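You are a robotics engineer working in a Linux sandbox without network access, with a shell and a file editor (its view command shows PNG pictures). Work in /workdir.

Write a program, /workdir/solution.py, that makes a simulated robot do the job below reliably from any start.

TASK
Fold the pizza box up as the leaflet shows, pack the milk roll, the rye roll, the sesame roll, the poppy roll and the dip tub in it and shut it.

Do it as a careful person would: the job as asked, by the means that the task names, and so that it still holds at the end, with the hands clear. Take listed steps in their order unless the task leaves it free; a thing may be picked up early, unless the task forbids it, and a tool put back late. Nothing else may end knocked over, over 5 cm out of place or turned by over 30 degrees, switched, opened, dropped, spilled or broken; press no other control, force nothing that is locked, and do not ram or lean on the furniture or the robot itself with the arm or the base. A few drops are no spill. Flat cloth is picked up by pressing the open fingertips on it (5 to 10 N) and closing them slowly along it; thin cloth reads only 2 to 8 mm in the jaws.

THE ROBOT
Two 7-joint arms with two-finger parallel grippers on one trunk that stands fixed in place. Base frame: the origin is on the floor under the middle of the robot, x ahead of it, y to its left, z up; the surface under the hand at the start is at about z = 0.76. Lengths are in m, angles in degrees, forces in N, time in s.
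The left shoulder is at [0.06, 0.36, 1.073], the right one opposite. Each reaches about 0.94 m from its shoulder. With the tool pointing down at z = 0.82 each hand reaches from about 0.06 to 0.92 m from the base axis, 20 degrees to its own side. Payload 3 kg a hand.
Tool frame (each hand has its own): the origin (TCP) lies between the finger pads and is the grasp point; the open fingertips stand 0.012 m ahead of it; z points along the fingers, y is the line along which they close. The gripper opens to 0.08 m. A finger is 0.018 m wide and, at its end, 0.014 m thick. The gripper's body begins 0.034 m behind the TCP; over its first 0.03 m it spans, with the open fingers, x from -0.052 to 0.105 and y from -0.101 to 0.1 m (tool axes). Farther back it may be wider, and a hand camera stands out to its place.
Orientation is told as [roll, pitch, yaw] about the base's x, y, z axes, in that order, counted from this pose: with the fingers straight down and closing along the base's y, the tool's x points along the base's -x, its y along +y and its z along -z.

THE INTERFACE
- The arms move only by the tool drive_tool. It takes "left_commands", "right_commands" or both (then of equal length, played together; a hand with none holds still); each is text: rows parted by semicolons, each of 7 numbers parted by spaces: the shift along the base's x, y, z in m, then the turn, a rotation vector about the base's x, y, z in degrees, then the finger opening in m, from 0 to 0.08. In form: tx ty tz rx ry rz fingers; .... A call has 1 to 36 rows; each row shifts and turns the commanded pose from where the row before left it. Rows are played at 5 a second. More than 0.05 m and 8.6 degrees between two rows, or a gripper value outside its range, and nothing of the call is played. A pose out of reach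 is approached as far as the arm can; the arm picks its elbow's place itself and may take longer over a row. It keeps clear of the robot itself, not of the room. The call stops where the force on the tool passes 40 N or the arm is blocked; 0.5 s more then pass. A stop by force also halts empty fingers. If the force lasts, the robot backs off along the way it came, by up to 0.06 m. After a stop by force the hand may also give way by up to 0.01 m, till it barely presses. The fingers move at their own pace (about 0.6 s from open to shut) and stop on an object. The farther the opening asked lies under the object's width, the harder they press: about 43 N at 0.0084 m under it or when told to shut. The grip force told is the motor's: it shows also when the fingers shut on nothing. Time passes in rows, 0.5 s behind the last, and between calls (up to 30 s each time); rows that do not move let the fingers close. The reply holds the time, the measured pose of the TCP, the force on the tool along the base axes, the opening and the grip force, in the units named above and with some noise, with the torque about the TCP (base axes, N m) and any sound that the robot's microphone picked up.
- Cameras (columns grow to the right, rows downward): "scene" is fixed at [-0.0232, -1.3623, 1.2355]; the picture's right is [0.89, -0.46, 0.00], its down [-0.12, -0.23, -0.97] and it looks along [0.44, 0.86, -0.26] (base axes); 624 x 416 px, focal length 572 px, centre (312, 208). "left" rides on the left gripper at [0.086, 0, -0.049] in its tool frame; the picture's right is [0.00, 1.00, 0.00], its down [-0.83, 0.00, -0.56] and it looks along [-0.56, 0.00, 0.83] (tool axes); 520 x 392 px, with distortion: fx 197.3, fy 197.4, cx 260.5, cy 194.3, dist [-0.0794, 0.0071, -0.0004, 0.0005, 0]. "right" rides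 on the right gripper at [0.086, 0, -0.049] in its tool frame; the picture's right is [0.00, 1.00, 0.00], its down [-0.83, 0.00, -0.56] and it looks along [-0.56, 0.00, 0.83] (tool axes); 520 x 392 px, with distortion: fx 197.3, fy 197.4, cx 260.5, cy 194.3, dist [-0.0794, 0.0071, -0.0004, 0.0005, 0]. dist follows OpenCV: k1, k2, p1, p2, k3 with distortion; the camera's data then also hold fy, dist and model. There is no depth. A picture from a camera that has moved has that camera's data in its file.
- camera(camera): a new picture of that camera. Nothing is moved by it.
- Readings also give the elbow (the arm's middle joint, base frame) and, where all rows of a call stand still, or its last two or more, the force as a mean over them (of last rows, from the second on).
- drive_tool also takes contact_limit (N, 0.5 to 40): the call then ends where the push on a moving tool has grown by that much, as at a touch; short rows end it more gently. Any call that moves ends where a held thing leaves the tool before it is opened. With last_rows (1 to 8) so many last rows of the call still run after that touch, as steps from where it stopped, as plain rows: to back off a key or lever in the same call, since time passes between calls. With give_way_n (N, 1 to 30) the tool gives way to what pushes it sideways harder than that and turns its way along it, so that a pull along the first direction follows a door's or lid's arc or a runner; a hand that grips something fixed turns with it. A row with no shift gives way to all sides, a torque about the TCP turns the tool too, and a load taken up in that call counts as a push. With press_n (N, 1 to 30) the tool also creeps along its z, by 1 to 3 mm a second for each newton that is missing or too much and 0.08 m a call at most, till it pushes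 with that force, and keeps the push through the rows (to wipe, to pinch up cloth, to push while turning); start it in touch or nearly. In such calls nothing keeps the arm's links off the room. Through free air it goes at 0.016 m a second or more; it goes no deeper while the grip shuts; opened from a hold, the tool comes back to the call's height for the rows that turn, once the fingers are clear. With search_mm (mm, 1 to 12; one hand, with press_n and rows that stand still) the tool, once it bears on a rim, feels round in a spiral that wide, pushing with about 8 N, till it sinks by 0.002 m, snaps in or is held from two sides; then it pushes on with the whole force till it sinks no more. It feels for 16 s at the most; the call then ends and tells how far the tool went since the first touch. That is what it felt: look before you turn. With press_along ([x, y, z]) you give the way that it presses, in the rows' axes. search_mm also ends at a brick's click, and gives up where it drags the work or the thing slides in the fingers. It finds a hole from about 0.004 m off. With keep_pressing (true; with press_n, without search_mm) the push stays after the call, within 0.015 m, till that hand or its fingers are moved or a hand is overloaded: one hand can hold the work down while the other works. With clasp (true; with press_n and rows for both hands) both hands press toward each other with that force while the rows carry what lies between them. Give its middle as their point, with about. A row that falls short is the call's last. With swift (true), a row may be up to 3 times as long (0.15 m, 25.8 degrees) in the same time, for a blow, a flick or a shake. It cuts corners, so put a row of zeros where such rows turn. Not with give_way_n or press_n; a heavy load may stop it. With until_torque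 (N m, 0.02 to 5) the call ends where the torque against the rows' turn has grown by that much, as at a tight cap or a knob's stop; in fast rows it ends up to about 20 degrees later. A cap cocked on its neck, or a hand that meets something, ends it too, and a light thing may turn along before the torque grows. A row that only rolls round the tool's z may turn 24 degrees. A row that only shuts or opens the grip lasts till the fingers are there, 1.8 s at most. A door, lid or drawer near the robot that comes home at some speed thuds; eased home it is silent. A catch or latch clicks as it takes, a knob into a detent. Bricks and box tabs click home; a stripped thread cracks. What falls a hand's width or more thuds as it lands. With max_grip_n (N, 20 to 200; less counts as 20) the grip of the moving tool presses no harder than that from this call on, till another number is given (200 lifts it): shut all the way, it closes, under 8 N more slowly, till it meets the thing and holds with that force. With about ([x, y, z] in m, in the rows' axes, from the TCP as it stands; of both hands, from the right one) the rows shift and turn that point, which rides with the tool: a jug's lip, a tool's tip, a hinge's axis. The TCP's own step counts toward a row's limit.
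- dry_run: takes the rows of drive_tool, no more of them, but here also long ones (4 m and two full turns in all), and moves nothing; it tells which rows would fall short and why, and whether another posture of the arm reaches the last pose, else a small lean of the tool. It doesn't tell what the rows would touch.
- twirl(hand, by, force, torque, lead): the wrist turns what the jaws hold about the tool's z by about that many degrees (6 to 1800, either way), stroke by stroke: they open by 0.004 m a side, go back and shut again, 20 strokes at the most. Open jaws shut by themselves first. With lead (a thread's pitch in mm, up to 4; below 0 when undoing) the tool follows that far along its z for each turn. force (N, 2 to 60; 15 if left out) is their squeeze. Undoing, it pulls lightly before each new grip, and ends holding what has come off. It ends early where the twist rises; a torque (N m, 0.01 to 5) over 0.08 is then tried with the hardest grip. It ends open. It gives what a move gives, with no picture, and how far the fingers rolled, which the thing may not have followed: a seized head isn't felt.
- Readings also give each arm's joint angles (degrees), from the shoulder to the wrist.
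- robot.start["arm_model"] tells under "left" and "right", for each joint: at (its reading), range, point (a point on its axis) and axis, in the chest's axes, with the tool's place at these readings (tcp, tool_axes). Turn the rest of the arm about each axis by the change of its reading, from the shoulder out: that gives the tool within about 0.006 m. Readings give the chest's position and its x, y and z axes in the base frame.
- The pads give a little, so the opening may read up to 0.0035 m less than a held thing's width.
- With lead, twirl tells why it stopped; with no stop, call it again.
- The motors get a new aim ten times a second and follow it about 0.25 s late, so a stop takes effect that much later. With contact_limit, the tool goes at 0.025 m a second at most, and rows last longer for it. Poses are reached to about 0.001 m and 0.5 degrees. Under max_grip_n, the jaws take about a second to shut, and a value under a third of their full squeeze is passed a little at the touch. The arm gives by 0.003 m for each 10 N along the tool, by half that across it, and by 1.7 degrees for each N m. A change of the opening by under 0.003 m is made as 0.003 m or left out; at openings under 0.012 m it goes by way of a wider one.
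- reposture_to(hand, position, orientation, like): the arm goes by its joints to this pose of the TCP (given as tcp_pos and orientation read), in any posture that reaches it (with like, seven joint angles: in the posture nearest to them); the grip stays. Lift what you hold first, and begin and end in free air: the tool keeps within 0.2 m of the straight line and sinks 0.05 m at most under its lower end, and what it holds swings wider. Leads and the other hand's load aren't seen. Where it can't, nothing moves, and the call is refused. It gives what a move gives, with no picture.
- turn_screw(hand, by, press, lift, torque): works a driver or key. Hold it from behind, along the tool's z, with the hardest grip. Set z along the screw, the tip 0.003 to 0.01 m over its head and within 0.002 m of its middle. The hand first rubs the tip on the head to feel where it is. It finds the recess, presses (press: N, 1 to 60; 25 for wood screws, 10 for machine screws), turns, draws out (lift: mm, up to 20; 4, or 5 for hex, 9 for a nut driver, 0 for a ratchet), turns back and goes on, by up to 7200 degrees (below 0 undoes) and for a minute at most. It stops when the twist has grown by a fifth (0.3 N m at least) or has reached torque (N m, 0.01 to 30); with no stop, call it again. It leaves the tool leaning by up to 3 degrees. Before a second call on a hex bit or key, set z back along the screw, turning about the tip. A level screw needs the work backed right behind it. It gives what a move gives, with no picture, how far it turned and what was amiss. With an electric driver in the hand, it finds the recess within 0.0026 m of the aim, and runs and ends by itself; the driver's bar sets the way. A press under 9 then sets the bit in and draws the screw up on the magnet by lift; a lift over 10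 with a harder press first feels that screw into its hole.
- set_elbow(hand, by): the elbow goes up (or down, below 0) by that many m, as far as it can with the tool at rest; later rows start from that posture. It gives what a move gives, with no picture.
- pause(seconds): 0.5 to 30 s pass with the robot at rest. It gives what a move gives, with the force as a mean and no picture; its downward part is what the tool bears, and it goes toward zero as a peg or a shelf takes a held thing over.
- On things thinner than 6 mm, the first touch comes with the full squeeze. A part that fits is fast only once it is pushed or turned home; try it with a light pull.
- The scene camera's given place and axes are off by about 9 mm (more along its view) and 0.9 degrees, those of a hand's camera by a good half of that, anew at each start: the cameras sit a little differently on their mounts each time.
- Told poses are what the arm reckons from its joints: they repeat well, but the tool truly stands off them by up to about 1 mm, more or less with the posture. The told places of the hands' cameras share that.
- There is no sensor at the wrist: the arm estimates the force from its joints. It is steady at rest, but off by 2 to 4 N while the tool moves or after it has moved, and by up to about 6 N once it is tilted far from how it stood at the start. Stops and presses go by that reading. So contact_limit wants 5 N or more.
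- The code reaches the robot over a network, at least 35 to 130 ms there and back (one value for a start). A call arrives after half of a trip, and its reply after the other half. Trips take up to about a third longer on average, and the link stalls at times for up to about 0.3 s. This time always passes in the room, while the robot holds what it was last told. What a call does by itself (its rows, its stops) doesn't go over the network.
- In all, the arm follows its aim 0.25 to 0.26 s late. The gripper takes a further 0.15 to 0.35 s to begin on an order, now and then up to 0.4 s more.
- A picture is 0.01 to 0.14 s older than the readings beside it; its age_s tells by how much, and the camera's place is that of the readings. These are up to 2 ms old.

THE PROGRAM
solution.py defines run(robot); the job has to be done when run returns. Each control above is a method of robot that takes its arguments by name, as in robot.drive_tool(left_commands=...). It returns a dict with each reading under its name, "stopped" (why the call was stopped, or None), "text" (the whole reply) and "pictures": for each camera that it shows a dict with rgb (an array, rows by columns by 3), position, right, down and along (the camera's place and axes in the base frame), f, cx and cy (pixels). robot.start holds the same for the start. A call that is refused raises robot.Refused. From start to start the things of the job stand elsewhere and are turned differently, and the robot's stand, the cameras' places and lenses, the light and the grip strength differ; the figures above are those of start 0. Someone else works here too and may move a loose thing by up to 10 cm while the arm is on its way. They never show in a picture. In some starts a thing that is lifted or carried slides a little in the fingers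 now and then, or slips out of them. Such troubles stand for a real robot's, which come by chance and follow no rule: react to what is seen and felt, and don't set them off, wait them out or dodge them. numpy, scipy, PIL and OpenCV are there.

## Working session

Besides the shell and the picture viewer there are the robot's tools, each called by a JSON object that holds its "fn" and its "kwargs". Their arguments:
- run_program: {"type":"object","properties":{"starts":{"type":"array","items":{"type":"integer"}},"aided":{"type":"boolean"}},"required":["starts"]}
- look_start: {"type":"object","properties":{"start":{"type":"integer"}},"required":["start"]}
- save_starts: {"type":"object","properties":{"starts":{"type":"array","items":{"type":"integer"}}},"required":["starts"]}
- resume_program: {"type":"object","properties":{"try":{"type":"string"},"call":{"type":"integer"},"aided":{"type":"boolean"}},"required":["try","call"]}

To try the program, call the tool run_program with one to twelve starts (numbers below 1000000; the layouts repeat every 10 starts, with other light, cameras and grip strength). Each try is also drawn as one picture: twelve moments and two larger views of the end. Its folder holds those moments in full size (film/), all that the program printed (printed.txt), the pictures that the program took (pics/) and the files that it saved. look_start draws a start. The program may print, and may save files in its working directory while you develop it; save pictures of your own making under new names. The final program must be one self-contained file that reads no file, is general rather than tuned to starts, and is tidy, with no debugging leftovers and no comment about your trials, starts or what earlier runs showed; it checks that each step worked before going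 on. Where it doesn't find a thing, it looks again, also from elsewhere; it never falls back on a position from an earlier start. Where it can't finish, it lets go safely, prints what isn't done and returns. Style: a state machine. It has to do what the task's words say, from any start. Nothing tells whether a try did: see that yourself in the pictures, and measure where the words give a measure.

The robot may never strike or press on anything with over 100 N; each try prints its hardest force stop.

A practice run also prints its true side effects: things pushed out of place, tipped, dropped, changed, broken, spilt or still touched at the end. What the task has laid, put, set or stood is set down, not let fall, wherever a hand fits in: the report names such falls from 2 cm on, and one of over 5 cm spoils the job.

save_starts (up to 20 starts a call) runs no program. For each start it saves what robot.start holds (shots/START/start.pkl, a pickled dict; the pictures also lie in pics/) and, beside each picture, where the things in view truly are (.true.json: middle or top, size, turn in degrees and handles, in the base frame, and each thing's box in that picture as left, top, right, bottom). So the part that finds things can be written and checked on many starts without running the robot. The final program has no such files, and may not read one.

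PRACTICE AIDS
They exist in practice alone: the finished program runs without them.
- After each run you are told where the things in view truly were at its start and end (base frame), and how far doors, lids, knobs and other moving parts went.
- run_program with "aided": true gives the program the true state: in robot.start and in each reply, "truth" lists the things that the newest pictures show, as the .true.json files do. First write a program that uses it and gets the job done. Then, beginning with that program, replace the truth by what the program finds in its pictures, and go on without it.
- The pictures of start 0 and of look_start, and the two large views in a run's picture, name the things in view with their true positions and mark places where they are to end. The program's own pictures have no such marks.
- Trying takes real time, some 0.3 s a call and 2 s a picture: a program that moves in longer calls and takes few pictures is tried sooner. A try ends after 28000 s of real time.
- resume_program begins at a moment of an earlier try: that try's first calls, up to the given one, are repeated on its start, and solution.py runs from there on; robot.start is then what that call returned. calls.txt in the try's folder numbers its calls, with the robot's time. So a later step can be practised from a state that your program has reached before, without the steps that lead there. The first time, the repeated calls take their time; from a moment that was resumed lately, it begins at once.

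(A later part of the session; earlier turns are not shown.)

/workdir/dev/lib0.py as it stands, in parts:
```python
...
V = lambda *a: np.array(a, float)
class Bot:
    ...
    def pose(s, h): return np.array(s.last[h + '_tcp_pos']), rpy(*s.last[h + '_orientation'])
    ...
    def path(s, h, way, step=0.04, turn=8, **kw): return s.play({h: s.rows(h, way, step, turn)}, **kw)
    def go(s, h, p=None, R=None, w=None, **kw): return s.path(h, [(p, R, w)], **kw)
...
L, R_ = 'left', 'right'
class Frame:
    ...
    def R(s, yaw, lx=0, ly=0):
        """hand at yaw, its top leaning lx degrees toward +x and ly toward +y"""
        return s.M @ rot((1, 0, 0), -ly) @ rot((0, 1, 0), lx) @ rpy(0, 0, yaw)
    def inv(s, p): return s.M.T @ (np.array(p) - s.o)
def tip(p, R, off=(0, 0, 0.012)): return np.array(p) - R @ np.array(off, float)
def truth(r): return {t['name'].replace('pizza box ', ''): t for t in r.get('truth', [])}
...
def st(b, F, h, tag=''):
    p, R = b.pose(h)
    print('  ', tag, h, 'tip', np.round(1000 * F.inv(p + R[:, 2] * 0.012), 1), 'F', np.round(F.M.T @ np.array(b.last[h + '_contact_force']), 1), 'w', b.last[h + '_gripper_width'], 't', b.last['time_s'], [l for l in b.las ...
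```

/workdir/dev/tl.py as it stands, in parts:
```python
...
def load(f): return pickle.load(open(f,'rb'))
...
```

```bash
cd /workdir; ls; ls dev runs; cat dev/lib0.py
```

```text
dev
pics
runs
shots
solution.py
start0
tmp
dev:
e1.py
e2.py
e3.py
e4.py
e5.py
lib0.py
tl.py

runs:
002_start6
003_start6
004_start6
005_start0
006_start7
007_start7
008_start7
009_start7
010_start7
011_start7
012_start7
013_start7
014_start7
015_start7
import json, pickle
import numpy as np, cv2
from scipy.spatial.transform import Rotation as Rot

R0 = np.diag([-1.0, 1.0, -1.0])
def rpy(r, p, y): return Rot.from_euler('xyz', [r, p, y], degrees=True).as_matrix() @ R0
def rot(axis, deg):
    a = np.array(axis, float); return Rot.from_rotvec(a / np.linalg.norm(a) * np.radians(deg)).as_matrix()
V = lambda *a: np.array(a, float)

class Bot:
    def __init__(s, robot):
        s.r = robot; s.last = robot.start; s.n = 0
        s.w = {h: min(0.08, max(0.0, s.last[h + '_gripper_width'])) for h in ('left', 'right')}
        for h in s.w:
            if s.w[h] < 0.002: s.w[h] = 0.0
        s.cmd = {h: s.pose(h) for h in s.w}
    def pose(s, h): return np.array(s.last[h + '_tcp_pos']), rpy(*s.last[h + '_orientation'])
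    def rows(s, h, way, step, turn):
        p, R = s.cmd[h]; w = s.w[h]; out = []
        for q, Q, ww in way:
            q = p if q is None else np.array(q, float); Q = R if Q is None else Q; w = w if ww is None else ww
            rv = Rot.from_matrix(Q @ R.T).as_rotvec(degrees=True)
            n = max(1, int(np.ceil(max(np.linalg.norm(q - p) / step, np.linalg.norm(rv) / turn))))
            out += [list((q - p) / n) + list(rv / n) + [w]] * n
            p, R = q, Q
        s.w[h] = w; s.cmd[h] = (p, R)
        return out
    def play(s, rows, **kw):
        n = max(len(v) for v in rows.values())
        for h in rows: rows[h] = rows[h] + [[0] * 6 + [s.w[h]]] * (n - len(rows[h]))
        for i in range(0, n, 36):
            a = {h + '_commands': '; '.join(' '.join('%.5f' % x for x in r) for r in v[i:i + 36]) for h, v in rows.items()}
            s.last = s.r.drive_tool(**a, **kw)
            if s.last['stopped']:
                print('STOPPED', s.last['stopped'][:110])
                for h in rows: s.cmd[h] = s.pose(h)
                break
        return s.last
    def path(s, h, way, step=0.04, turn=8, **kw): return s.play({h: s.rows(h, way, step, turn)}, **kw)
    def go(s, h, p=None, R=None, w=None, **kw): return s.path(h, [(p, R, w)], **kw)
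    def pic(s, cam, name=None):
        r = s.r.camera(camera=cam); P = r['pictures'][cam]
        if name:
            pickle.dump((P, {k: v for k, v in r.items() if k != 'pictures'}), open(name + '.pkl', 'wb'))
        return P

L, R_ = 'left', 'right'
class Frame:
    def __init__(s, x, y, th, z=0.76): s.o = V(x, y, z); s.th = th; s.M = rot((0, 0, 1), th)
    def p(s, *a): return s.o + s.M @ np.array(a[0] if len(a) == 1 else a, float)
    def R(s, yaw, lx=0, ly=0):
        """hand at yaw, its top leaning lx degrees toward +x and ly toward +y"""
        return s.M @ rot((1, 0, 0), -ly) @ rot((0, 1, 0), lx) @ rpy(0, 0, yaw)
    def inv(s, p): return s.M.T @ (np.array(p) - s.o)
def tip(p, R, off=(0, 0, 0.012)): return np.array(p) - R @ np.array(off, float)
def truth(r): return {t['name'].replace('pizza box ', ''): t for t in r.get('truth', [])}
def true_frame(T):
    t = T['pizza box']; th = (t['yaw'] % 360) - 180
    return Frame(t['centre'][0], t['centre'][1], th)
def report(b, tag, cams=('scene',)):
    T = {}
    for c in cams: T.update(truth(b.r.camera(camera=c)))
    box = T.get('pizza box', {})
    print(tag, box.get('centre'), box.get('yaw'), box.get('tilt'), {k: t['now'] for k, t in T.items() if 'now' in t and abs(t['now']) > 0.4})
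    return T
def st(b, F, h, tag=''):
    p, R = b.pose(h)
    print('  ', tag, h, 'tip', np.round(1000 * F.inv(p + R[:, 2] * 0.012), 1), 'F', np.round(F.M.T @ np.array(b.last[h + '_contact_force']), 1), 'w', b.last[h + '_gripper_width'], 't', b.last['time_s'], [l for l in b.last['text'].split('\n') if 'ound' in l or 'hear' in l])
```

View /workdir/start0/pics/000_scene.png

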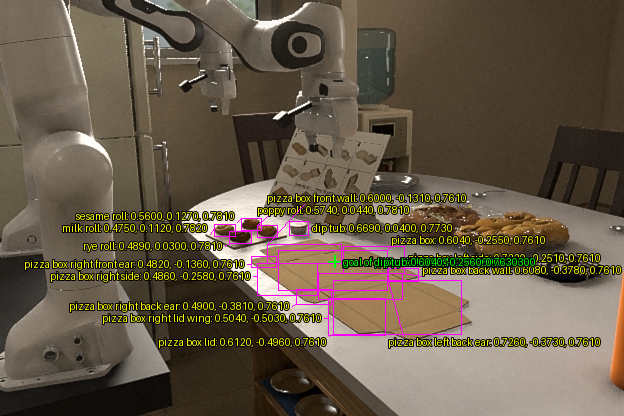

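```bash
cd /workdir; ls tmp runs/003_start6 runs/004_start6 runs/014_start7 runs/015_start7; cat dev/e4.py; echo ------; cat dev/e5.py; echo -----; cat dev/e3.py; cat dev/tl.py
```

```text
runs/003_start6:
blank0.pkl
blank1.pkl
blank2.pkl
calls.txt
film
film.png
leaf0.pkl
leaf1.pkl
leaf2.pkl
leaf3.pkl
leaf4.pkl
leaf5.pkl
pics
printed.txt
solution.py

runs/004_start6:
calls.txt
film
film.png
hand0.pkl
hand1.pkl
hand2.pkl
hand3.pkl
hand4.pkl
pics
printed.txt
shand0.pkl
shand1.pkl
shand2.pkl
shand3.pkl
shand4.pkl
solution.py

runs/014_start7:
calls.txt
film
film.png
pics
printed.txt
solution.py

runs/015_start7:
calls.txt
film
film.png
pics
printed.txt
solution.py

tmp:
a.png
b.png
c.png

def run(robot):
    b = Bot(robot)
    b.last = robot.pause(seconds=0.5)
    F = Frame(0.508, -0.158, 1); RL = F.R(0)
    b.cmd[L] = (tip(F.p(0.03, 0.085, -0.003), RL), RL)
    b.go(L, tip(F.p(0.03, 0.085, -0.007), RL), step=0.002); st(b, F, L, 'hold')
    RR = F.R(0, lx=-45); Y = -0.075; H = -0.0915
    def P(x, z, R=RR, up=0.016): return (tip(F.p(x, Y, z), R, (-0.009, 0, 0.012 - up)), R, None)
    def arc(a): return P(H - 0.053 * np.cos(np.radians(a)), 0.053 * np.sin(np.radians(a)), F.R(0, lx=-45 * min(1, max(0, (85 - a) / 60))))
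    def rep(tag):
        T = truth(robot.camera(camera='scene'))
        print(tag, 'F', np.round(F.M.T @ np.array(b.last['right_contact_force']), 1), 'FL', b.last['left_contact_force'], T['right side']['now'], np.round(1000 * F.inv(T['right side']['pivot']), 0)[[0, 2]], T['pizza box']['tilt'])
    b.path(R_, [P(-0.18, 0.05), P(-0.17, -0.005)]); b.path(R_, [P(-0.149, -0.005)], step=0.005); rep('ready')
    if b.last['stopped']: return
    for top in (10, 20, 30, 45, 60, 80):
        b.path(R_, [arc(a) for a in np.linspace(0, top, 10)]); rep(top)
        b.path(R_, [arc(a) for a in np.linspace(top, 0, 10)] + [P(-0.149, -0.005)]); rep('rel')
    RV = F.R(0)
    def over(a): return P(H - 0.043 * np.cos(np.radians(a)) - 0.0015, 0.0015 + 0.043 * np.sin(np.radians(a)), RV, 0)
    for top in (95, 110, 125, 140):
        b.path(R_, [arc(a) for a in np.linspace(0, 80, 10)] + [over(a) for a in np.linspace(90, top, 8)]); rep(top)
        b.path(R_, [over(a) for a in np.linspace(top, 90, 5)] + [arc(a) for a in np.linspace(80, 0, 6)]); rep('rel')
    robot.pause(seconds=30); rep('rel+30')
------

def fr(T):
    t = T['pizza box']; th = (t['yaw'] % 360) - 180
    ps = [(T[k]['pivot'], T[k]['axis']) for k in ('right back ear', 'left back ear') if k in T]
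    return Frame(t['centre'][0], t['centre'][1], th)
def run(robot):
    b = Bot(robot)
    b.last = robot.pause(seconds=0.5)
    b.cmd = {h: b.pose(h) for h in b.cmd}
    b.go(L, b.pose(L)[0] + V(0, 0, 0.03), step=0.01)
    b.play({L: b.rows(L, [(V(0.5, 0.1, 1.0), None, None)], .04, 8), R_: b.rows(R_, [(V(0.4, -0.2, 0.92), rpy(0, 0, 0), 0.06), (None, rpy(0, 0, 90), 0.06)], .04, 8)})
    def rep(tag):
        T = truth(robot.camera(camera='scene'))
        print(tag, 'F', b.last['right_contact_force'], b.last['right_ft_torque'], b.last['right_gripper_width'], b.last['right_finger_force'], T['right side']['now'], T['right side']['pivot'], T['pizza box']['yaw'], T['pizza box']['tilt'])
        return fr(T), T['right side']['now']
    F, a0 = rep('start')
    def G(a, r=0.047, w=None): return (F.p(-0.0915 - r * np.cos(np.radians(a)), 0, 0.0015 + r * np.sin(np.radians(a))), F.R(90, lx=a - 90), w)
    for top in (70, 90, 110, 125):
        a = max(52, a0)
        b.path(R_, [G(a, 0.09, 0.06)]); b.path(R_, [G(a)], step=0.008)
        if b.last['stopped']: return
        b.path(R_, [G(a, w=0.0)] * 2); rep('pinched')
        b.path(R_, [G(c) for c in np.linspace(a, top, 12)]); rep(top)
        a = max(52, top * 0.55)
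        b.path(R_, [G(c) for c in np.linspace(top, a, 8)]); b.path(R_, [G(a, w=0.06)] * 2); b.path(R_, [G(a, 0.09)], step=0.01)
        F, a0 = rep('rel')
    print(b.last['text'])
-----

def run(robot):
    b = Bot(robot)
    F = Frame(0.586, -0.151, 9.3)
    RL = F.R(0); RR = F.R(90, lx=-2.5); Y = -0.08
    sg = np.sign(F.M[:, 0] @ RR[:, 1])
    PAD = (0, -0.04 * sg, 0.012)
    b.last = robot.pause(seconds=0.5)
    b.w[R_] = 0.08
    b.cmd[R_] = (tip(F.p(-0.138 + 9 * 0.0005, Y, 0.009), RR, PAD), RR)
    def P(x, z): return (tip(F.p(x, Y, z), RR, PAD), RR, None)
    def rep(tag):
        p, R = b.pose(R_); T = truth(robot.camera(camera='right'))
        print(tag, 'pad', np.round(1000 * F.inv(p + R @ PAD), 1)[[0, 2]], 'lean %.1f' % np.degrees(-(F.M.T @ R)[0, 2]), 'F', np.round(F.M.T @ np.array(b.last['right_contact_force']), 1), T['right side']['now'], np.round(1000 * F.inv(T['right side']['pivot']), 0)[[0, 2]])
    rep('start')
    H = -0.0865
    def arc(a, r): return P(H - r * np.cos(np.radians(a)), 0.003 + r * np.sin(np.radians(a)))
    for a in range(9, 31, 3):
        b.path(R_, [arc(a, 0.0475)], step=0.001); rep(a)
    b.path(R_, [P(H - 0.06, 0.025)], step=0.002); rep('rel')
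    b.path(R_, [P(H - 0.06, 0.001)], step=0.005)
    b.path(R_, [P(H - 0.050, 0.001)], step=0.002); rep('again')
    for a in range(15, 61, 15):
        b.path(R_, [P(H - 0.050*np.cos(np.radians(c)), max(0.001, 0.053*np.sin(np.radians(c))-0.006)) for c in range(a - 12, a + 1, 3)]); rep(a)
    b.path(R_, [P(H - 0.06, 0.02)], step=0.005); rep('rel')
    b.path(R_, [P(H - 0.06, 0.012)], step=0.005)
    for top in (90, 110, 130):
        b.path(R_, [P(H - 0.053*np.cos(np.radians(a)) - 0.0015, max(0.002, 0.053*np.sin(np.radians(a))-0.010)) for a in range(25, 91, 5)] + [arc(a, 0.041) for a in range(95, top + 1, 5)])
        rep(top)
        b.path(R_, [P(H - 0.01, 0.043), P(H - 0.05, 0.03)], step=0.01); rep('rel')
        robot.pause(seconds=5); rep('rel+5')
    robot.pause(seconds=30); rep('rel+35')
import pickle, numpy as np, cv2
def load(f): return pickle.load(open(f,'rb'))
def project(P, X):
    X = np.asarray(X, float); d = X - np.asarray(P['position'])
    z = d @ np.asarray(P['along']); x = d @ np.asarray(P['right']) / z; y = d @ np.asarray(P['down']) / z
    if 'dist' in P and P['dist'] is not None:
        k1, k2, p1, p2, k3 = P['dist']; r2 = x*x + y*y
        g = 1 + r2*(k1 + r2*(k2 + r2*k3))
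        x, y = x*g + 2*p1*x*y + p2*(r2 + 2*x*x), y*g + p1*(r2 + 2*y*y) + 2*p2*x*y
    return np.stack([P['f']*x + P['cx'], P.get('fy', P['f'])*y + P['cy']], -1)
def rect(P, o, ex, ey, nx, ny):
    i, j = np.meshgrid(np.arange(nx), np.arange(ny))
    uv = project(P, o + i[..., None]*ex + j[..., None]*ey).astype(np.float32)
    return cv2.remap(P['rgb'][..., ::-1].copy(), uv[..., 0], uv[..., 1], cv2.INTER_CUBIC)
```

```bash
cd /workdir; ls runs/003_start6/pics; python3 -c "
import pickle,cv2,numpy as np
for k in range(6):
    P,_=pickle.load(open(f'runs/003_start6/leaf{k}.pkl','rb'))
    print(k,P['rgb'].shape,np.round(P['position'],3))
ims=[pickle.load(open(f'runs/003_start6/leaf{k}.pkl','rb'))[0]['rgb'][...,::-1] for k in range(6)]
cv2.imwrite('tmp/a.png',np.vstack([np.hstack(ims[:3]),np.hstack(ims[3:])]))
ims=[pickle.load(open(f'runs/003_start6/blank{k}.pkl','rb'))[0]['rgb'][...,::-1] for k in range(3)]
cv2.imwrite('tmp/b.png',np.hstack(ims))
"; cat shots/7/*scene*.true.json 2>/dev/null | head -80; ls shots/7
```

```text
000_left.json
000_left.png
000_right.json
000_right.png
000_scene.json
000_scene.png
002_left.json
002_left.png
004_left.json
004_left.png
006_left.json
006_left.png
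009_left.json
009_left.png
011_left.json
011_left.png
013_left.json
013_left.png
017_right.json
017_right.png
019_right.json
019_right.png
022_right.json
022_right.png
023_right.json
023_right.png
024_scene.json
024_scene.png
0 (392, 520, 3) [0.578 0.34  1.044]
1 (392, 520, 3) [0.612 0.214 1.044]
2 (392, 520, 3) [0.645 0.09  1.043]
3 (392, 520, 3) [0.54  0.331 0.963]
4 (392, 520, 3) [0.573 0.204 0.963]
5 (392, 520, 3) [0.606 0.079 0.964]
pics
start.pkl
```

View /workdir/tmp/a.png

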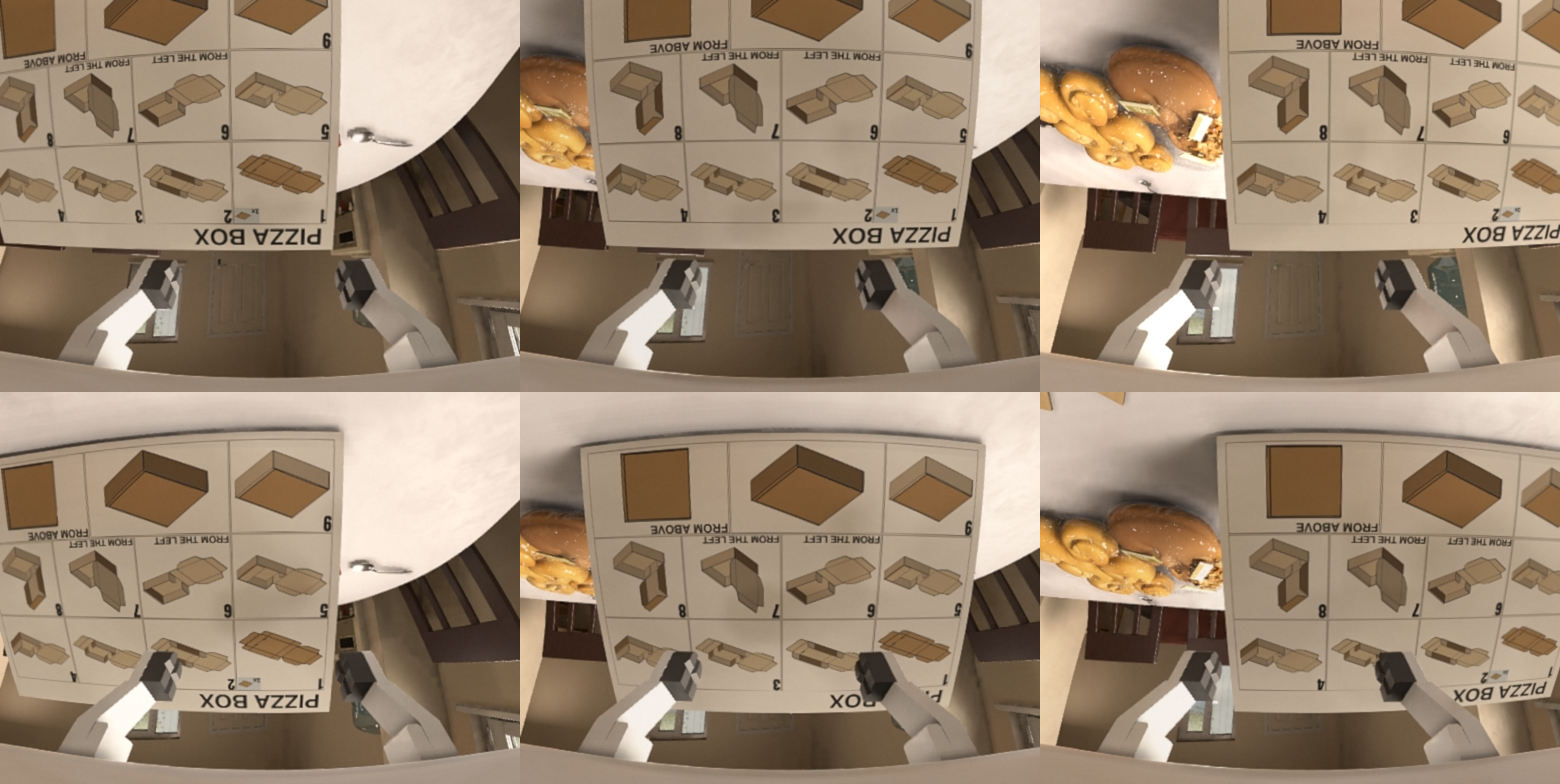

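View /workdir/tmp/b.png

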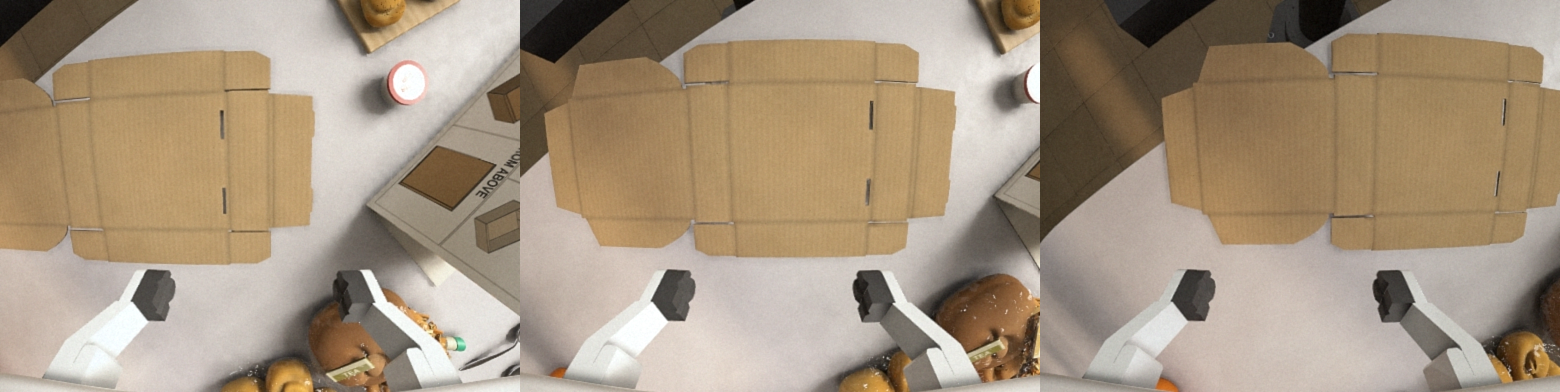

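```bash
cd /workdir; sed -n 30,45p runs/014_start7/calls.txt | cut -c1-150; cat > dev/e6.py <<'E'

def run(robot):
    b = Bot(robot)
    b.last = robot.pause(seconds=0.5)
    b.cmd = {h: b.pose(h) for h in b.cmd}
    T = truth(robot.camera(camera='scene')); print(T['pizza box'], T['right side'])
    F = Frame(0.514, -0.16, 3)
    st(b, F, L); st(b, F, R_)
    b.go(L, b.cmd[L][0] + V(0, 0, -0.003), step=0.002); st(b, F, L)
    RR = F.R(0, lx=-45); Y = -0.05
    S = {}
    def rep(tag):
        T = truth(robot.camera(camera='scene')); s = T['right side']
        S['F'] = Frame(s['pivot'][0], s['pivot'][1], (T['pizza box']['yaw'] % 360) - 180); S['a'] = s['now']
        print(tag, 'F', np.round(F.M.T @ np.array(b.last['right_contact_force']), 1), 'FL', b.last['left_contact_force'], s['now'], np.round(1000 * F.inv(s['pivot']), 0), T['pizza box']['yaw'], T['pizza box']['tilt'])
    def arc(a, r=0.045, gap=0.0):
        c, s = np.cos(np.radians(a)), np.sin(np.radians(a))
        if a < 45: r, up = 0.053, 0.008
        else: up = 0
        p = S['F'].p(-r * c - (0.0015 + gap) * s, Y, 0.0015 + r * s - (0.0015 + gap) * c)
        return (tip(p, RR, (-0.009 if a < 135 else 0.009, 0, 0.012 - up)), RR, None)
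    rep('start')
    b.path(R_, [arc(5)], step=0.01)
    for top in (60, 75, 90, 110, 130, 150, 170):
        a0 = S['a'] - 8
        b.path(R_, [arc(a) for a in np.linspace(a0, top, 12)]); rep(top)
        if b.last['stopped']: return
        b.path(R_, [arc(a) for a in np.linspace(top, a0, 8)]); rep('rel')
    robot.pause(seconds=30); rep('rel+30')
E
cat dev/lib0.py dev/e6.py > solution.py
```

```text
30 50.4 s camera
31 53.2 s drive_tool
32 53.3 s camera
33 56.0 s drive_tool
34 56.0 s camera
35 58.0 s drive_tool
36 58.1 s camera
37 62.3 s drive_tool
38 62.4 s camera
39 65.8 s drive_tool
40 65.9 s camera
41 70.1 s drive_tool
42 70.2 s camera
43 73.6 s drive_tool
44 73.7 s camera
45 77.9 s drive_tool
```

{"fn": "resume_program", "kwargs": {"try": "014_start7", "call": 38, "aided": true}}

```text
start 7: the program ran to its end; ended at 127 s after 35 calls; force stops 1, the hardest at 44 N; side effects: none; picture: runs/016_start7/film.png
truly, at the start (base frame, m): pizza box middle [0.586, -0.151, 0.761], turned -171.0 degrees; milk roll middle [0.487, 0.222, 0.782], turned -90.0 degrees; pizza box inside top [0.586, -0.153, 0.763], turned -171.0 degrees; rye roll middle [0.487, 0.138, 0.781], turned -65.0 degrees; sesame roll middle [0.573, 0.222, 0.781], turned -40.0 degrees; poppy roll middle [0.573, 0.138, 0.781], turned -15.0 degrees; dip tub middle [0.667, 0.129, 0.773], turned -85.0 degrees; pizza box right side middle [0.47, -0.171, 0.761], turned to 0.0 degrees (shut 90.0, open 0.0); pizza box right back ear middle [0.49, -0.291, 0.761], turned to 0.0 degrees (shut 90.0, open 0.0); pizza box back wall middle [0.606, -0.273, 0.761], turned to -0.0 degrees (shut 90.0, open 0.0); bread board middle [0.53, 0.18, 0.764], turned -90.0 degrees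; pizza box right front ear middle [0.45, -0.05, 0.761], turned to -0.0 degrees (shut 90.0, open 0.0); pizza box front wall middle [0.566, -0.03, 0.761], turned to -0.0 degrees (shut 90.0, open 0.0); pizza box left side middle [0.703, -0.132, 0.761], turned to 0.0 degrees (shut 90.0, open 0.0); pizza box wall top middle [0.561, 0.0, 0.761], turned to -0.0 degrees (shut 90.0, open 0.0); pizza box left back ear middle [0.723, -0.253, 0.761], turned to 0.0 degrees (shut 90.0, open 0.0)
truly, at the end (base frame, m): pizza box middle [0.511, -0.163, 0.766], turned -177.0 degrees; milk roll middle [0.487, 0.222, 0.782], turned -90.0 degrees; pizza box inside top [0.511, -0.165, 0.768], turned -177.0 degrees; rye roll middle [0.487, 0.138, 0.781], turned -65.0 degrees; poppy roll middle [0.573, 0.138, 0.781], turned -15.0 degrees; dip tub middle [0.667, 0.129, 0.773], turned -85.0 degrees; pizza box front wall middle [0.506, -0.04, 0.764], turned to 0.6 degrees (shut 90.0, open 0.0); pizza box wall top middle [0.504, -0.01, 0.764], turned to 0.4 degrees (shut 90.0, open 0.0); pizza box left front ear middle [0.623, -0.035, 0.762], turned to 1.3 degrees (shut 90.0, open 0.0); pizza box inner wall middle [0.503, 0.019, 0.764], turned to 0.0 degrees (shut 90.0, open 0.0); pizza box right side middle [0.395, -0.168, 0.76], turned to -21.3 degrees (shut 90.0, open 0.0); pizza box left side middle [0.629, -0.158, 0.763], turned to 1.3 degrees (shut 90.0, open 0.0); pizza box right back ear middle [0.4, -0.291, 0.762], turned to 1.3 degrees (shut 90.0, open 0.0); pizza box right front ear middle [0.389, -0.046, 0.758], turned to 1.3 degrees (shut 90.0, open 0.0); pizza box back wall middle [0.517, -0.286, 0.767], turned to -1.0 degrees (shut 90.0, open 0.0); pizza box right lid wing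 middle [0.414, -0.412, 0.769], turned to 0.0 degrees (shut 90.0, open 0.0)
truly, parts that move: pizza box right side turns from 90 (shut) to 0 (open) degrees: 0 at the start, -47.5 to 22.5 on the way, -21.3 at the end; pizza box right back ear turns from 90 (shut) to 0 (open) degrees: 0 at the start, 0 to 5 on the way, 1.3 at the end; pizza box back wall turns from 90 (shut) to 0 (open) degrees: -0 at the start, -2.1 to -0 on the way, -1 at the end; pizza box right front ear turns from 90 (shut) to 0 (open) degrees: -0 at the start, -0 to 3.3 on the way, 1.3 at the end; pizza box front wall turns from 90 (shut) to 0 (open) degrees: -0 at the start, -0 to 1.7 on the way, 0.6 at the end; pizza box left side turns from 90 (shut) to 0 (open) degrees: 0 at the start, 0 to 3.8 on the way, 1.3 at the end; pizza box wall top turns from 90 (shut) to 0 (open) degrees: -0 at the start, -0 to 0.4 on the way, 0.4 at the end; pizza box left back ear turns from 90 (shut) to 0 (open) degrees: 0 at the start, 0 to 0 on the way, 0 at the end
{'name': 'pizza box', 'centre': [0.515, -0.16, 0.761], 'size': [0.183, 0.193, 0.003], 'yaw': -177.0, 'tilt': 0, 'foot_top_z': [0.76, 0.763]} {'name': 'pizza box right side', 'centre': [0.399, -0.166, 0.772], 'moves': 'turns', 'axis': [-0.05, 1.0, 0.0], 'pivot': [0.423, -0.165, 0.761], 'now': 22.5, 'shut_open': [90.0, 0.0]}
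    left tip [31.2 85.1  3.1] F [ 2.4 -1.1 19.4] w 0.0799 t 63.5 []
    right tip [-110.7  -69.    68.4] F [-1.7  1.3 -1. ] w 0.0 t 63.5 []
    left tip [31.2 85.1  3.1] F [-0.4  2.2 26.1] w 0.0799 t 64.6 []
start F [-1.6  1.2 -1.1] FL [-0.5, 2.2, 26.1] 22.5 [-91.  -0.   1.] -177.0 0
60 F [-0.6  0.8 -0.6] FL [-0.3, 3.2, 25.9] 7.8 [-91.  -0.   1.] -177.0 0
rel F [0.6 1.  2.8] FL [-0.2, 3.2, 25.7] 0.9 [-91.  -0.   1.] -177.0 0
75 F [-1.5  0.8 -0.1] FL [-0.7, 1.7, 25.3] -0.0 [-91.  -0.   1.] -177.0 0
rel F [-1.5  3.6 19.5] FL [-5.4, 4.7, 29.7] -22.5 [-93.  -0.   9.] -177.0 2
90 F [-3.4  7.7 30.9] FL [-10.0, 5.6, 33.7] -38.6 [-96.   0.  15.] -178.0 4
rel F [-3.6  7.8 30.6] FL [-10.1, 5.6, 34.1] -38.8 [-96.   0.  15.] -178.0 4
110 F [-5.9  7.8 30.8] FL [-10.9, 5.4, 34.4] -40.5 [-96.   0.  15.] -178.0 4
rel F [-5.7  7.5 30.3] FL [-11.0, 5.3, 34.5] -40.9 [-96.   0.  15.] -178.0 4
130 F [-0.4  0.4  1.4] FL [-4.6, -1.0, 27.0] -0.1 [-93.  -1.   2.] -177.0 0
rel F [-28.8   2.4  24.6] FL [-12.3, 2.5, 34.9] -47.1 [-98.  -1.  17.] -178.0 4
150 F [-0.9  1.7 -0.4] FL [-4.4, -1.5, 27.1] -0.2 [-93.  -2.   2.] -178.0 0
STOPPED stopped in row 8 (right hand): the force on the tool passed its limit at 44 N (the readings are from after the
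rel F [-7.5  2.2  4.9] FL [-1.8, 2.1, 5.5] -46.7 [-99.  -2.  16.] -178.0 4
170 F [-8.7  4.1  7.8] FL [-2.3, 1.8, 4.4] -46.9 [-99.  -2.  16.] -178.0 4
rel F [ 0.4  1.1 -0.2] FL [-0.9, 0.3, 1.3] -21.3 [-94.  -2.   9.] -177.0 2
rel+30 F [ 0.4  1.1 -0.2] FL [-0.9, 0.3, 1.3] -21.3 [-94.  -2.   9.] -177.0 2
```

```bash
cd /workdir; python3 - <<'E'
s=open('dev/e6.py').read()
s=s.replace("    b.path(R_, [arc(5)], step=0.01)\n","    b.path(R_, [(tip(F.p(-0.18, Y, 0.07), RR), RR, None), (tip(F.p(-0.17, Y, -0.005), RR), RR, None)]); b.path(R_, [arc(5)], step=0.01); rep('under')\n")
open('dev/e6.py','w').write(s)
E
cat dev/lib0.py dev/e6.py > solution.py
```

```text
(no output)
```

{"fn": "resume_program", "kwargs": {"try": "014_start7", "call": 38, "aided": true}}

```text
start 7: the program ran to its end; ended at 136 s after 37 calls; force stops 0; side effects: roll box is still touched; roll box front is still touched; picture: runs/017_start7/film.png
truly, at the start (base frame, m): pizza box middle [0.586, -0.151, 0.761], turned -171.0 degrees; milk roll middle [0.487, 0.222, 0.782], turned -90.0 degrees; pizza box inside top [0.586, -0.153, 0.763], turned -171.0 degrees; rye roll middle [0.487, 0.138, 0.781], turned -65.0 degrees; sesame roll middle [0.573, 0.222, 0.781], turned -40.0 degrees; poppy roll middle [0.573, 0.138, 0.781], turned -15.0 degrees; dip tub middle [0.667, 0.129, 0.773], turned -85.0 degrees; pizza box right side middle [0.47, -0.171, 0.761], turned to 0.0 degrees (shut 90.0, open 0.0); pizza box right back ear middle [0.49, -0.291, 0.761], turned to 0.0 degrees (shut 90.0, open 0.0); pizza box back wall middle [0.606, -0.273, 0.761], turned to -0.0 degrees (shut 90.0, open 0.0); bread board middle [0.53, 0.18, 0.764], turned -90.0 degrees;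 pizza box right front ear middle [0.45, -0.05, 0.761], turned to -0.0 degrees (shut 90.0, open 0.0); pizza box front wall middle [0.566, -0.03, 0.761], turned to -0.0 degrees (shut 90.0, open 0.0); pizza box left side middle [0.703, -0.132, 0.761], turned to 0.0 degrees (shut 90.0, open 0.0); pizza box wall top middle [0.561, 0.0, 0.761], turned to -0.0 degrees (shut 90.0, open 0.0); pizza box left back ear middle [0.723, -0.253, 0.761], turned to 0.0 degrees (shut 90.0, open 0.0)
truly, at the end (base frame, m): pizza box middle [0.515, -0.161, 0.761], turned -177.0 degrees; milk roll middle [0.487, 0.222, 0.782], turned -90.0 degrees; pizza box inside top [0.515, -0.162, 0.763], turned -177.0 degrees; rye roll middle [0.487, 0.138, 0.781], turned -65.0 degrees; sesame roll middle [0.573, 0.222, 0.781], turned -40.0 degrees; poppy roll middle [0.573, 0.138, 0.781], turned -15.0 degrees; dip tub middle [0.667, 0.129, 0.773], turned -85.0 degrees; pizza box front wall middle [0.508, -0.038, 0.761], turned to -0.0 degrees (shut 90.0, open 0.0); pizza box wall top middle [0.506, -0.008, 0.761], turned to 0.3 degrees (shut 90.0, open 0.0); pizza box right side middle [0.417, -0.166, 0.787], turned to 74.2 degrees (shut 90.0, open 0.0); pizza box right back ear middle [0.424, -0.289, 0.787], turned to -0.2 degrees (shut 90.0, open 0.0); pizza box left front ear middle [0.626, -0.031, 0.762], turned to 0.5 degrees (shut 90.0, open 0.0); pizza box inner wall middle [0.505, 0.022, 0.762], turned to -0.0 degrees (shut 90.0, open 0.0); pizza box left side middle [0.633, -0.154, 0.762], turned to 0.0 degrees (shut 90.0, open 0.0); pizza box right front ear middle [0.41, -0.044, 0.787], turned to -0.2 degrees (shut 90.0, open 0.0); pizza box back wall middle [0.522, -0.284, 0.762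], turned to 0.1 degrees (shut 90.0, open 0.0)
truly, parts that move: pizza box right side turns from 90 (shut) to 0 (open) degrees: 0 at the start, 0 to 140.3 on the way, 74.2 at the end; pizza box right back ear turns from 90 (shut) to 0 (open) degrees: 0 at the start, -9.8 to 0 on the way, -0.2 at the end; pizza box back wall turns from 90 (shut) to 0 (open) degrees: -0 at the start, -0 to 0.1 on the way, 0.1 at the end; pizza box right front ear turns from 90 (shut) to 0 (open) degrees: -0 at the start, -9.8 to -0 on the way, -0.2 at the end; pizza box front wall turns from 90 (shut) to 0 (open) degrees: -0 at the start, -0.1 to -0 on the way, -0 at the end; pizza box left side turns from 90 (shut) to 0 (open) degrees: 0 at the start, 0 to 0 on the way, 0 at the end; pizza box wall top turns from 90 (shut) to 0 (open) degrees: -0 at the start, -0 to 0.3 on the way, 0.3 at the end; pizza box left back ear turns from 90 (shut) to 0 (open) degrees: 0 at the start, 0 to 0 on the way, 0 at the end
{'name': 'pizza box', 'centre': [0.515, -0.16, 0.761], 'size': [0.183, 0.193, 0.003], 'yaw': -177.0, 'tilt': 0, 'foot_top_z': [0.76, 0.763]} {'name': 'pizza box right side', 'centre': [0.399, -0.166, 0.772], 'moves': 'turns', 'axis': [-0.05, 1.0, 0.0], 'pivot': [0.423, -0.165, 0.761], 'now': 22.5, 'shut_open': [90.0, 0.0]}
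    left tip [31.2 85.1  3.1] F [ 2.4 -1.1 19.4] w 0.0799 t 63.5 []
    right tip [-110.7  -69.    68.4] F [-1.6  1.4 -1. ] w 0.0 t 63.5 []
    left tip [31.2 85.1  3.1] F [-0.4  2.2 26. ] w 0.0799 t 64.6 []
start F [-1.7  1.3 -0.8] FL [-0.5, 2.2, 26.0] 22.5 [-91.  -0.   1.] -177.0 0
under F [0.2 1.4 0.8] FL [-1.1, 1.2, 26.4] 22.5 [-91.  -0.   1.] -177.0 0
60 F [-4.5  0.6 -3.2] FL [0.1, 1.0, 25.7] 57.8 [-90.  -1.   2.] -177.0 0
rel F [1.9 1.2 1.3] FL [-0.1, 1.6, 26.0] 26.7 [-90.  -1.   1.] -177.0 0
75 F [-5.4  1.3 -1.4] FL [-0.1, 1.2, 26.0] 74.3 [-90.  -1.   1.] -177.0 0
rel F [0.4 2.3 0.5] FL [0.4, 0.9, 25.5] 35.3 [-90.  -1.   1.] -177.0 0
90 F [-5.   1.4 -0.8] FL [0.7, 1.1, 25.5] 89.2 [-90.  -1.   1.] -177.0 0
rel F [0.8 1.2 1.5] FL [0.4, 1.1, 25.4] 43.6 [-90.  -1.   1.] -177.0 0
110 F [-4.   1.6  1.8] FL [0.5, 0.9, 25.5] 109.0 [-90.  -1.   1.] -177.0 0
rel F [2.3 2.9 1.1] FL [0.6, 1.5, 25.2] 54.4 [-90.  -1.   1.] -177.0 0
130 F [-2.9  0.9  3.5] FL [0.6, 0.7, 25.4] 126.5 [-90.  -1.   1.] -177.0 0
rel F [1.1 1.1 1. ] FL [0.4, 0.8, 25.5] 64.1 [-90.  -1.   1.] -177.0 0
150 F [-2.3  1.1  2.5] FL [0.6, 0.7, 25.3] 126.8 [-90.  -1.   1.] -177.0 0
rel F [3.  0.8 0.9] FL [0.7, 0.8, 25.1] 68.0 [-90.  -1.   1.] -177.0 0
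170 F [-2.8  6.1 24.7] FL [1.5, -0.2, 24.7] 140.3 [-90.  -1.   1.] -177.0 0
rel F [2.1 1.5 1.4] FL [0.8, 0.7, 24.9] 74.3 [-90.  -1.   1.] -177.0 0
rel+30 F [2.1 1.5 1.4] FL [0.8, 0.7, 24.9] 74.2 [-90.  -1.   1.] -177.0 0
```

```bash
cd /workdir; ls runs/017_start7/pics | grep png | tr '\n' ' '; python3 -c "
import cv2,glob,numpy as np
fs=sorted(glob.glob('runs/017_start7/pics/*scene.png'))
sel=[fs[-9],fs[-7],fs[-5],fs[-3]]
print(sel)
ims=[cv2.imread(f) for f in sel]
cv2.imwrite('tmp/a.png',np.vstack([np.hstack(ims[:2]),np.hstack(ims[2:])]))"
```

```text
051_scene.png 053_scene.png 055_scene.png 058_scene.png 060_scene.png 062_scene.png 064_scene.png 066_scene.png 068_scene.png 070_scene.png 072_scene.png 074_scene.png 076_scene.png 078_scene.png 080_scene.png 082_scene.png 084_scene.png 086_scene.png 089_scene.png ['runs/017_start7/pics/072_scene.png', 'runs/017_start7/pics/076_scene.png', 'runs/017_start7/pics/080_scene.png', 'runs/017_start7/pics/084_scene.png']
```

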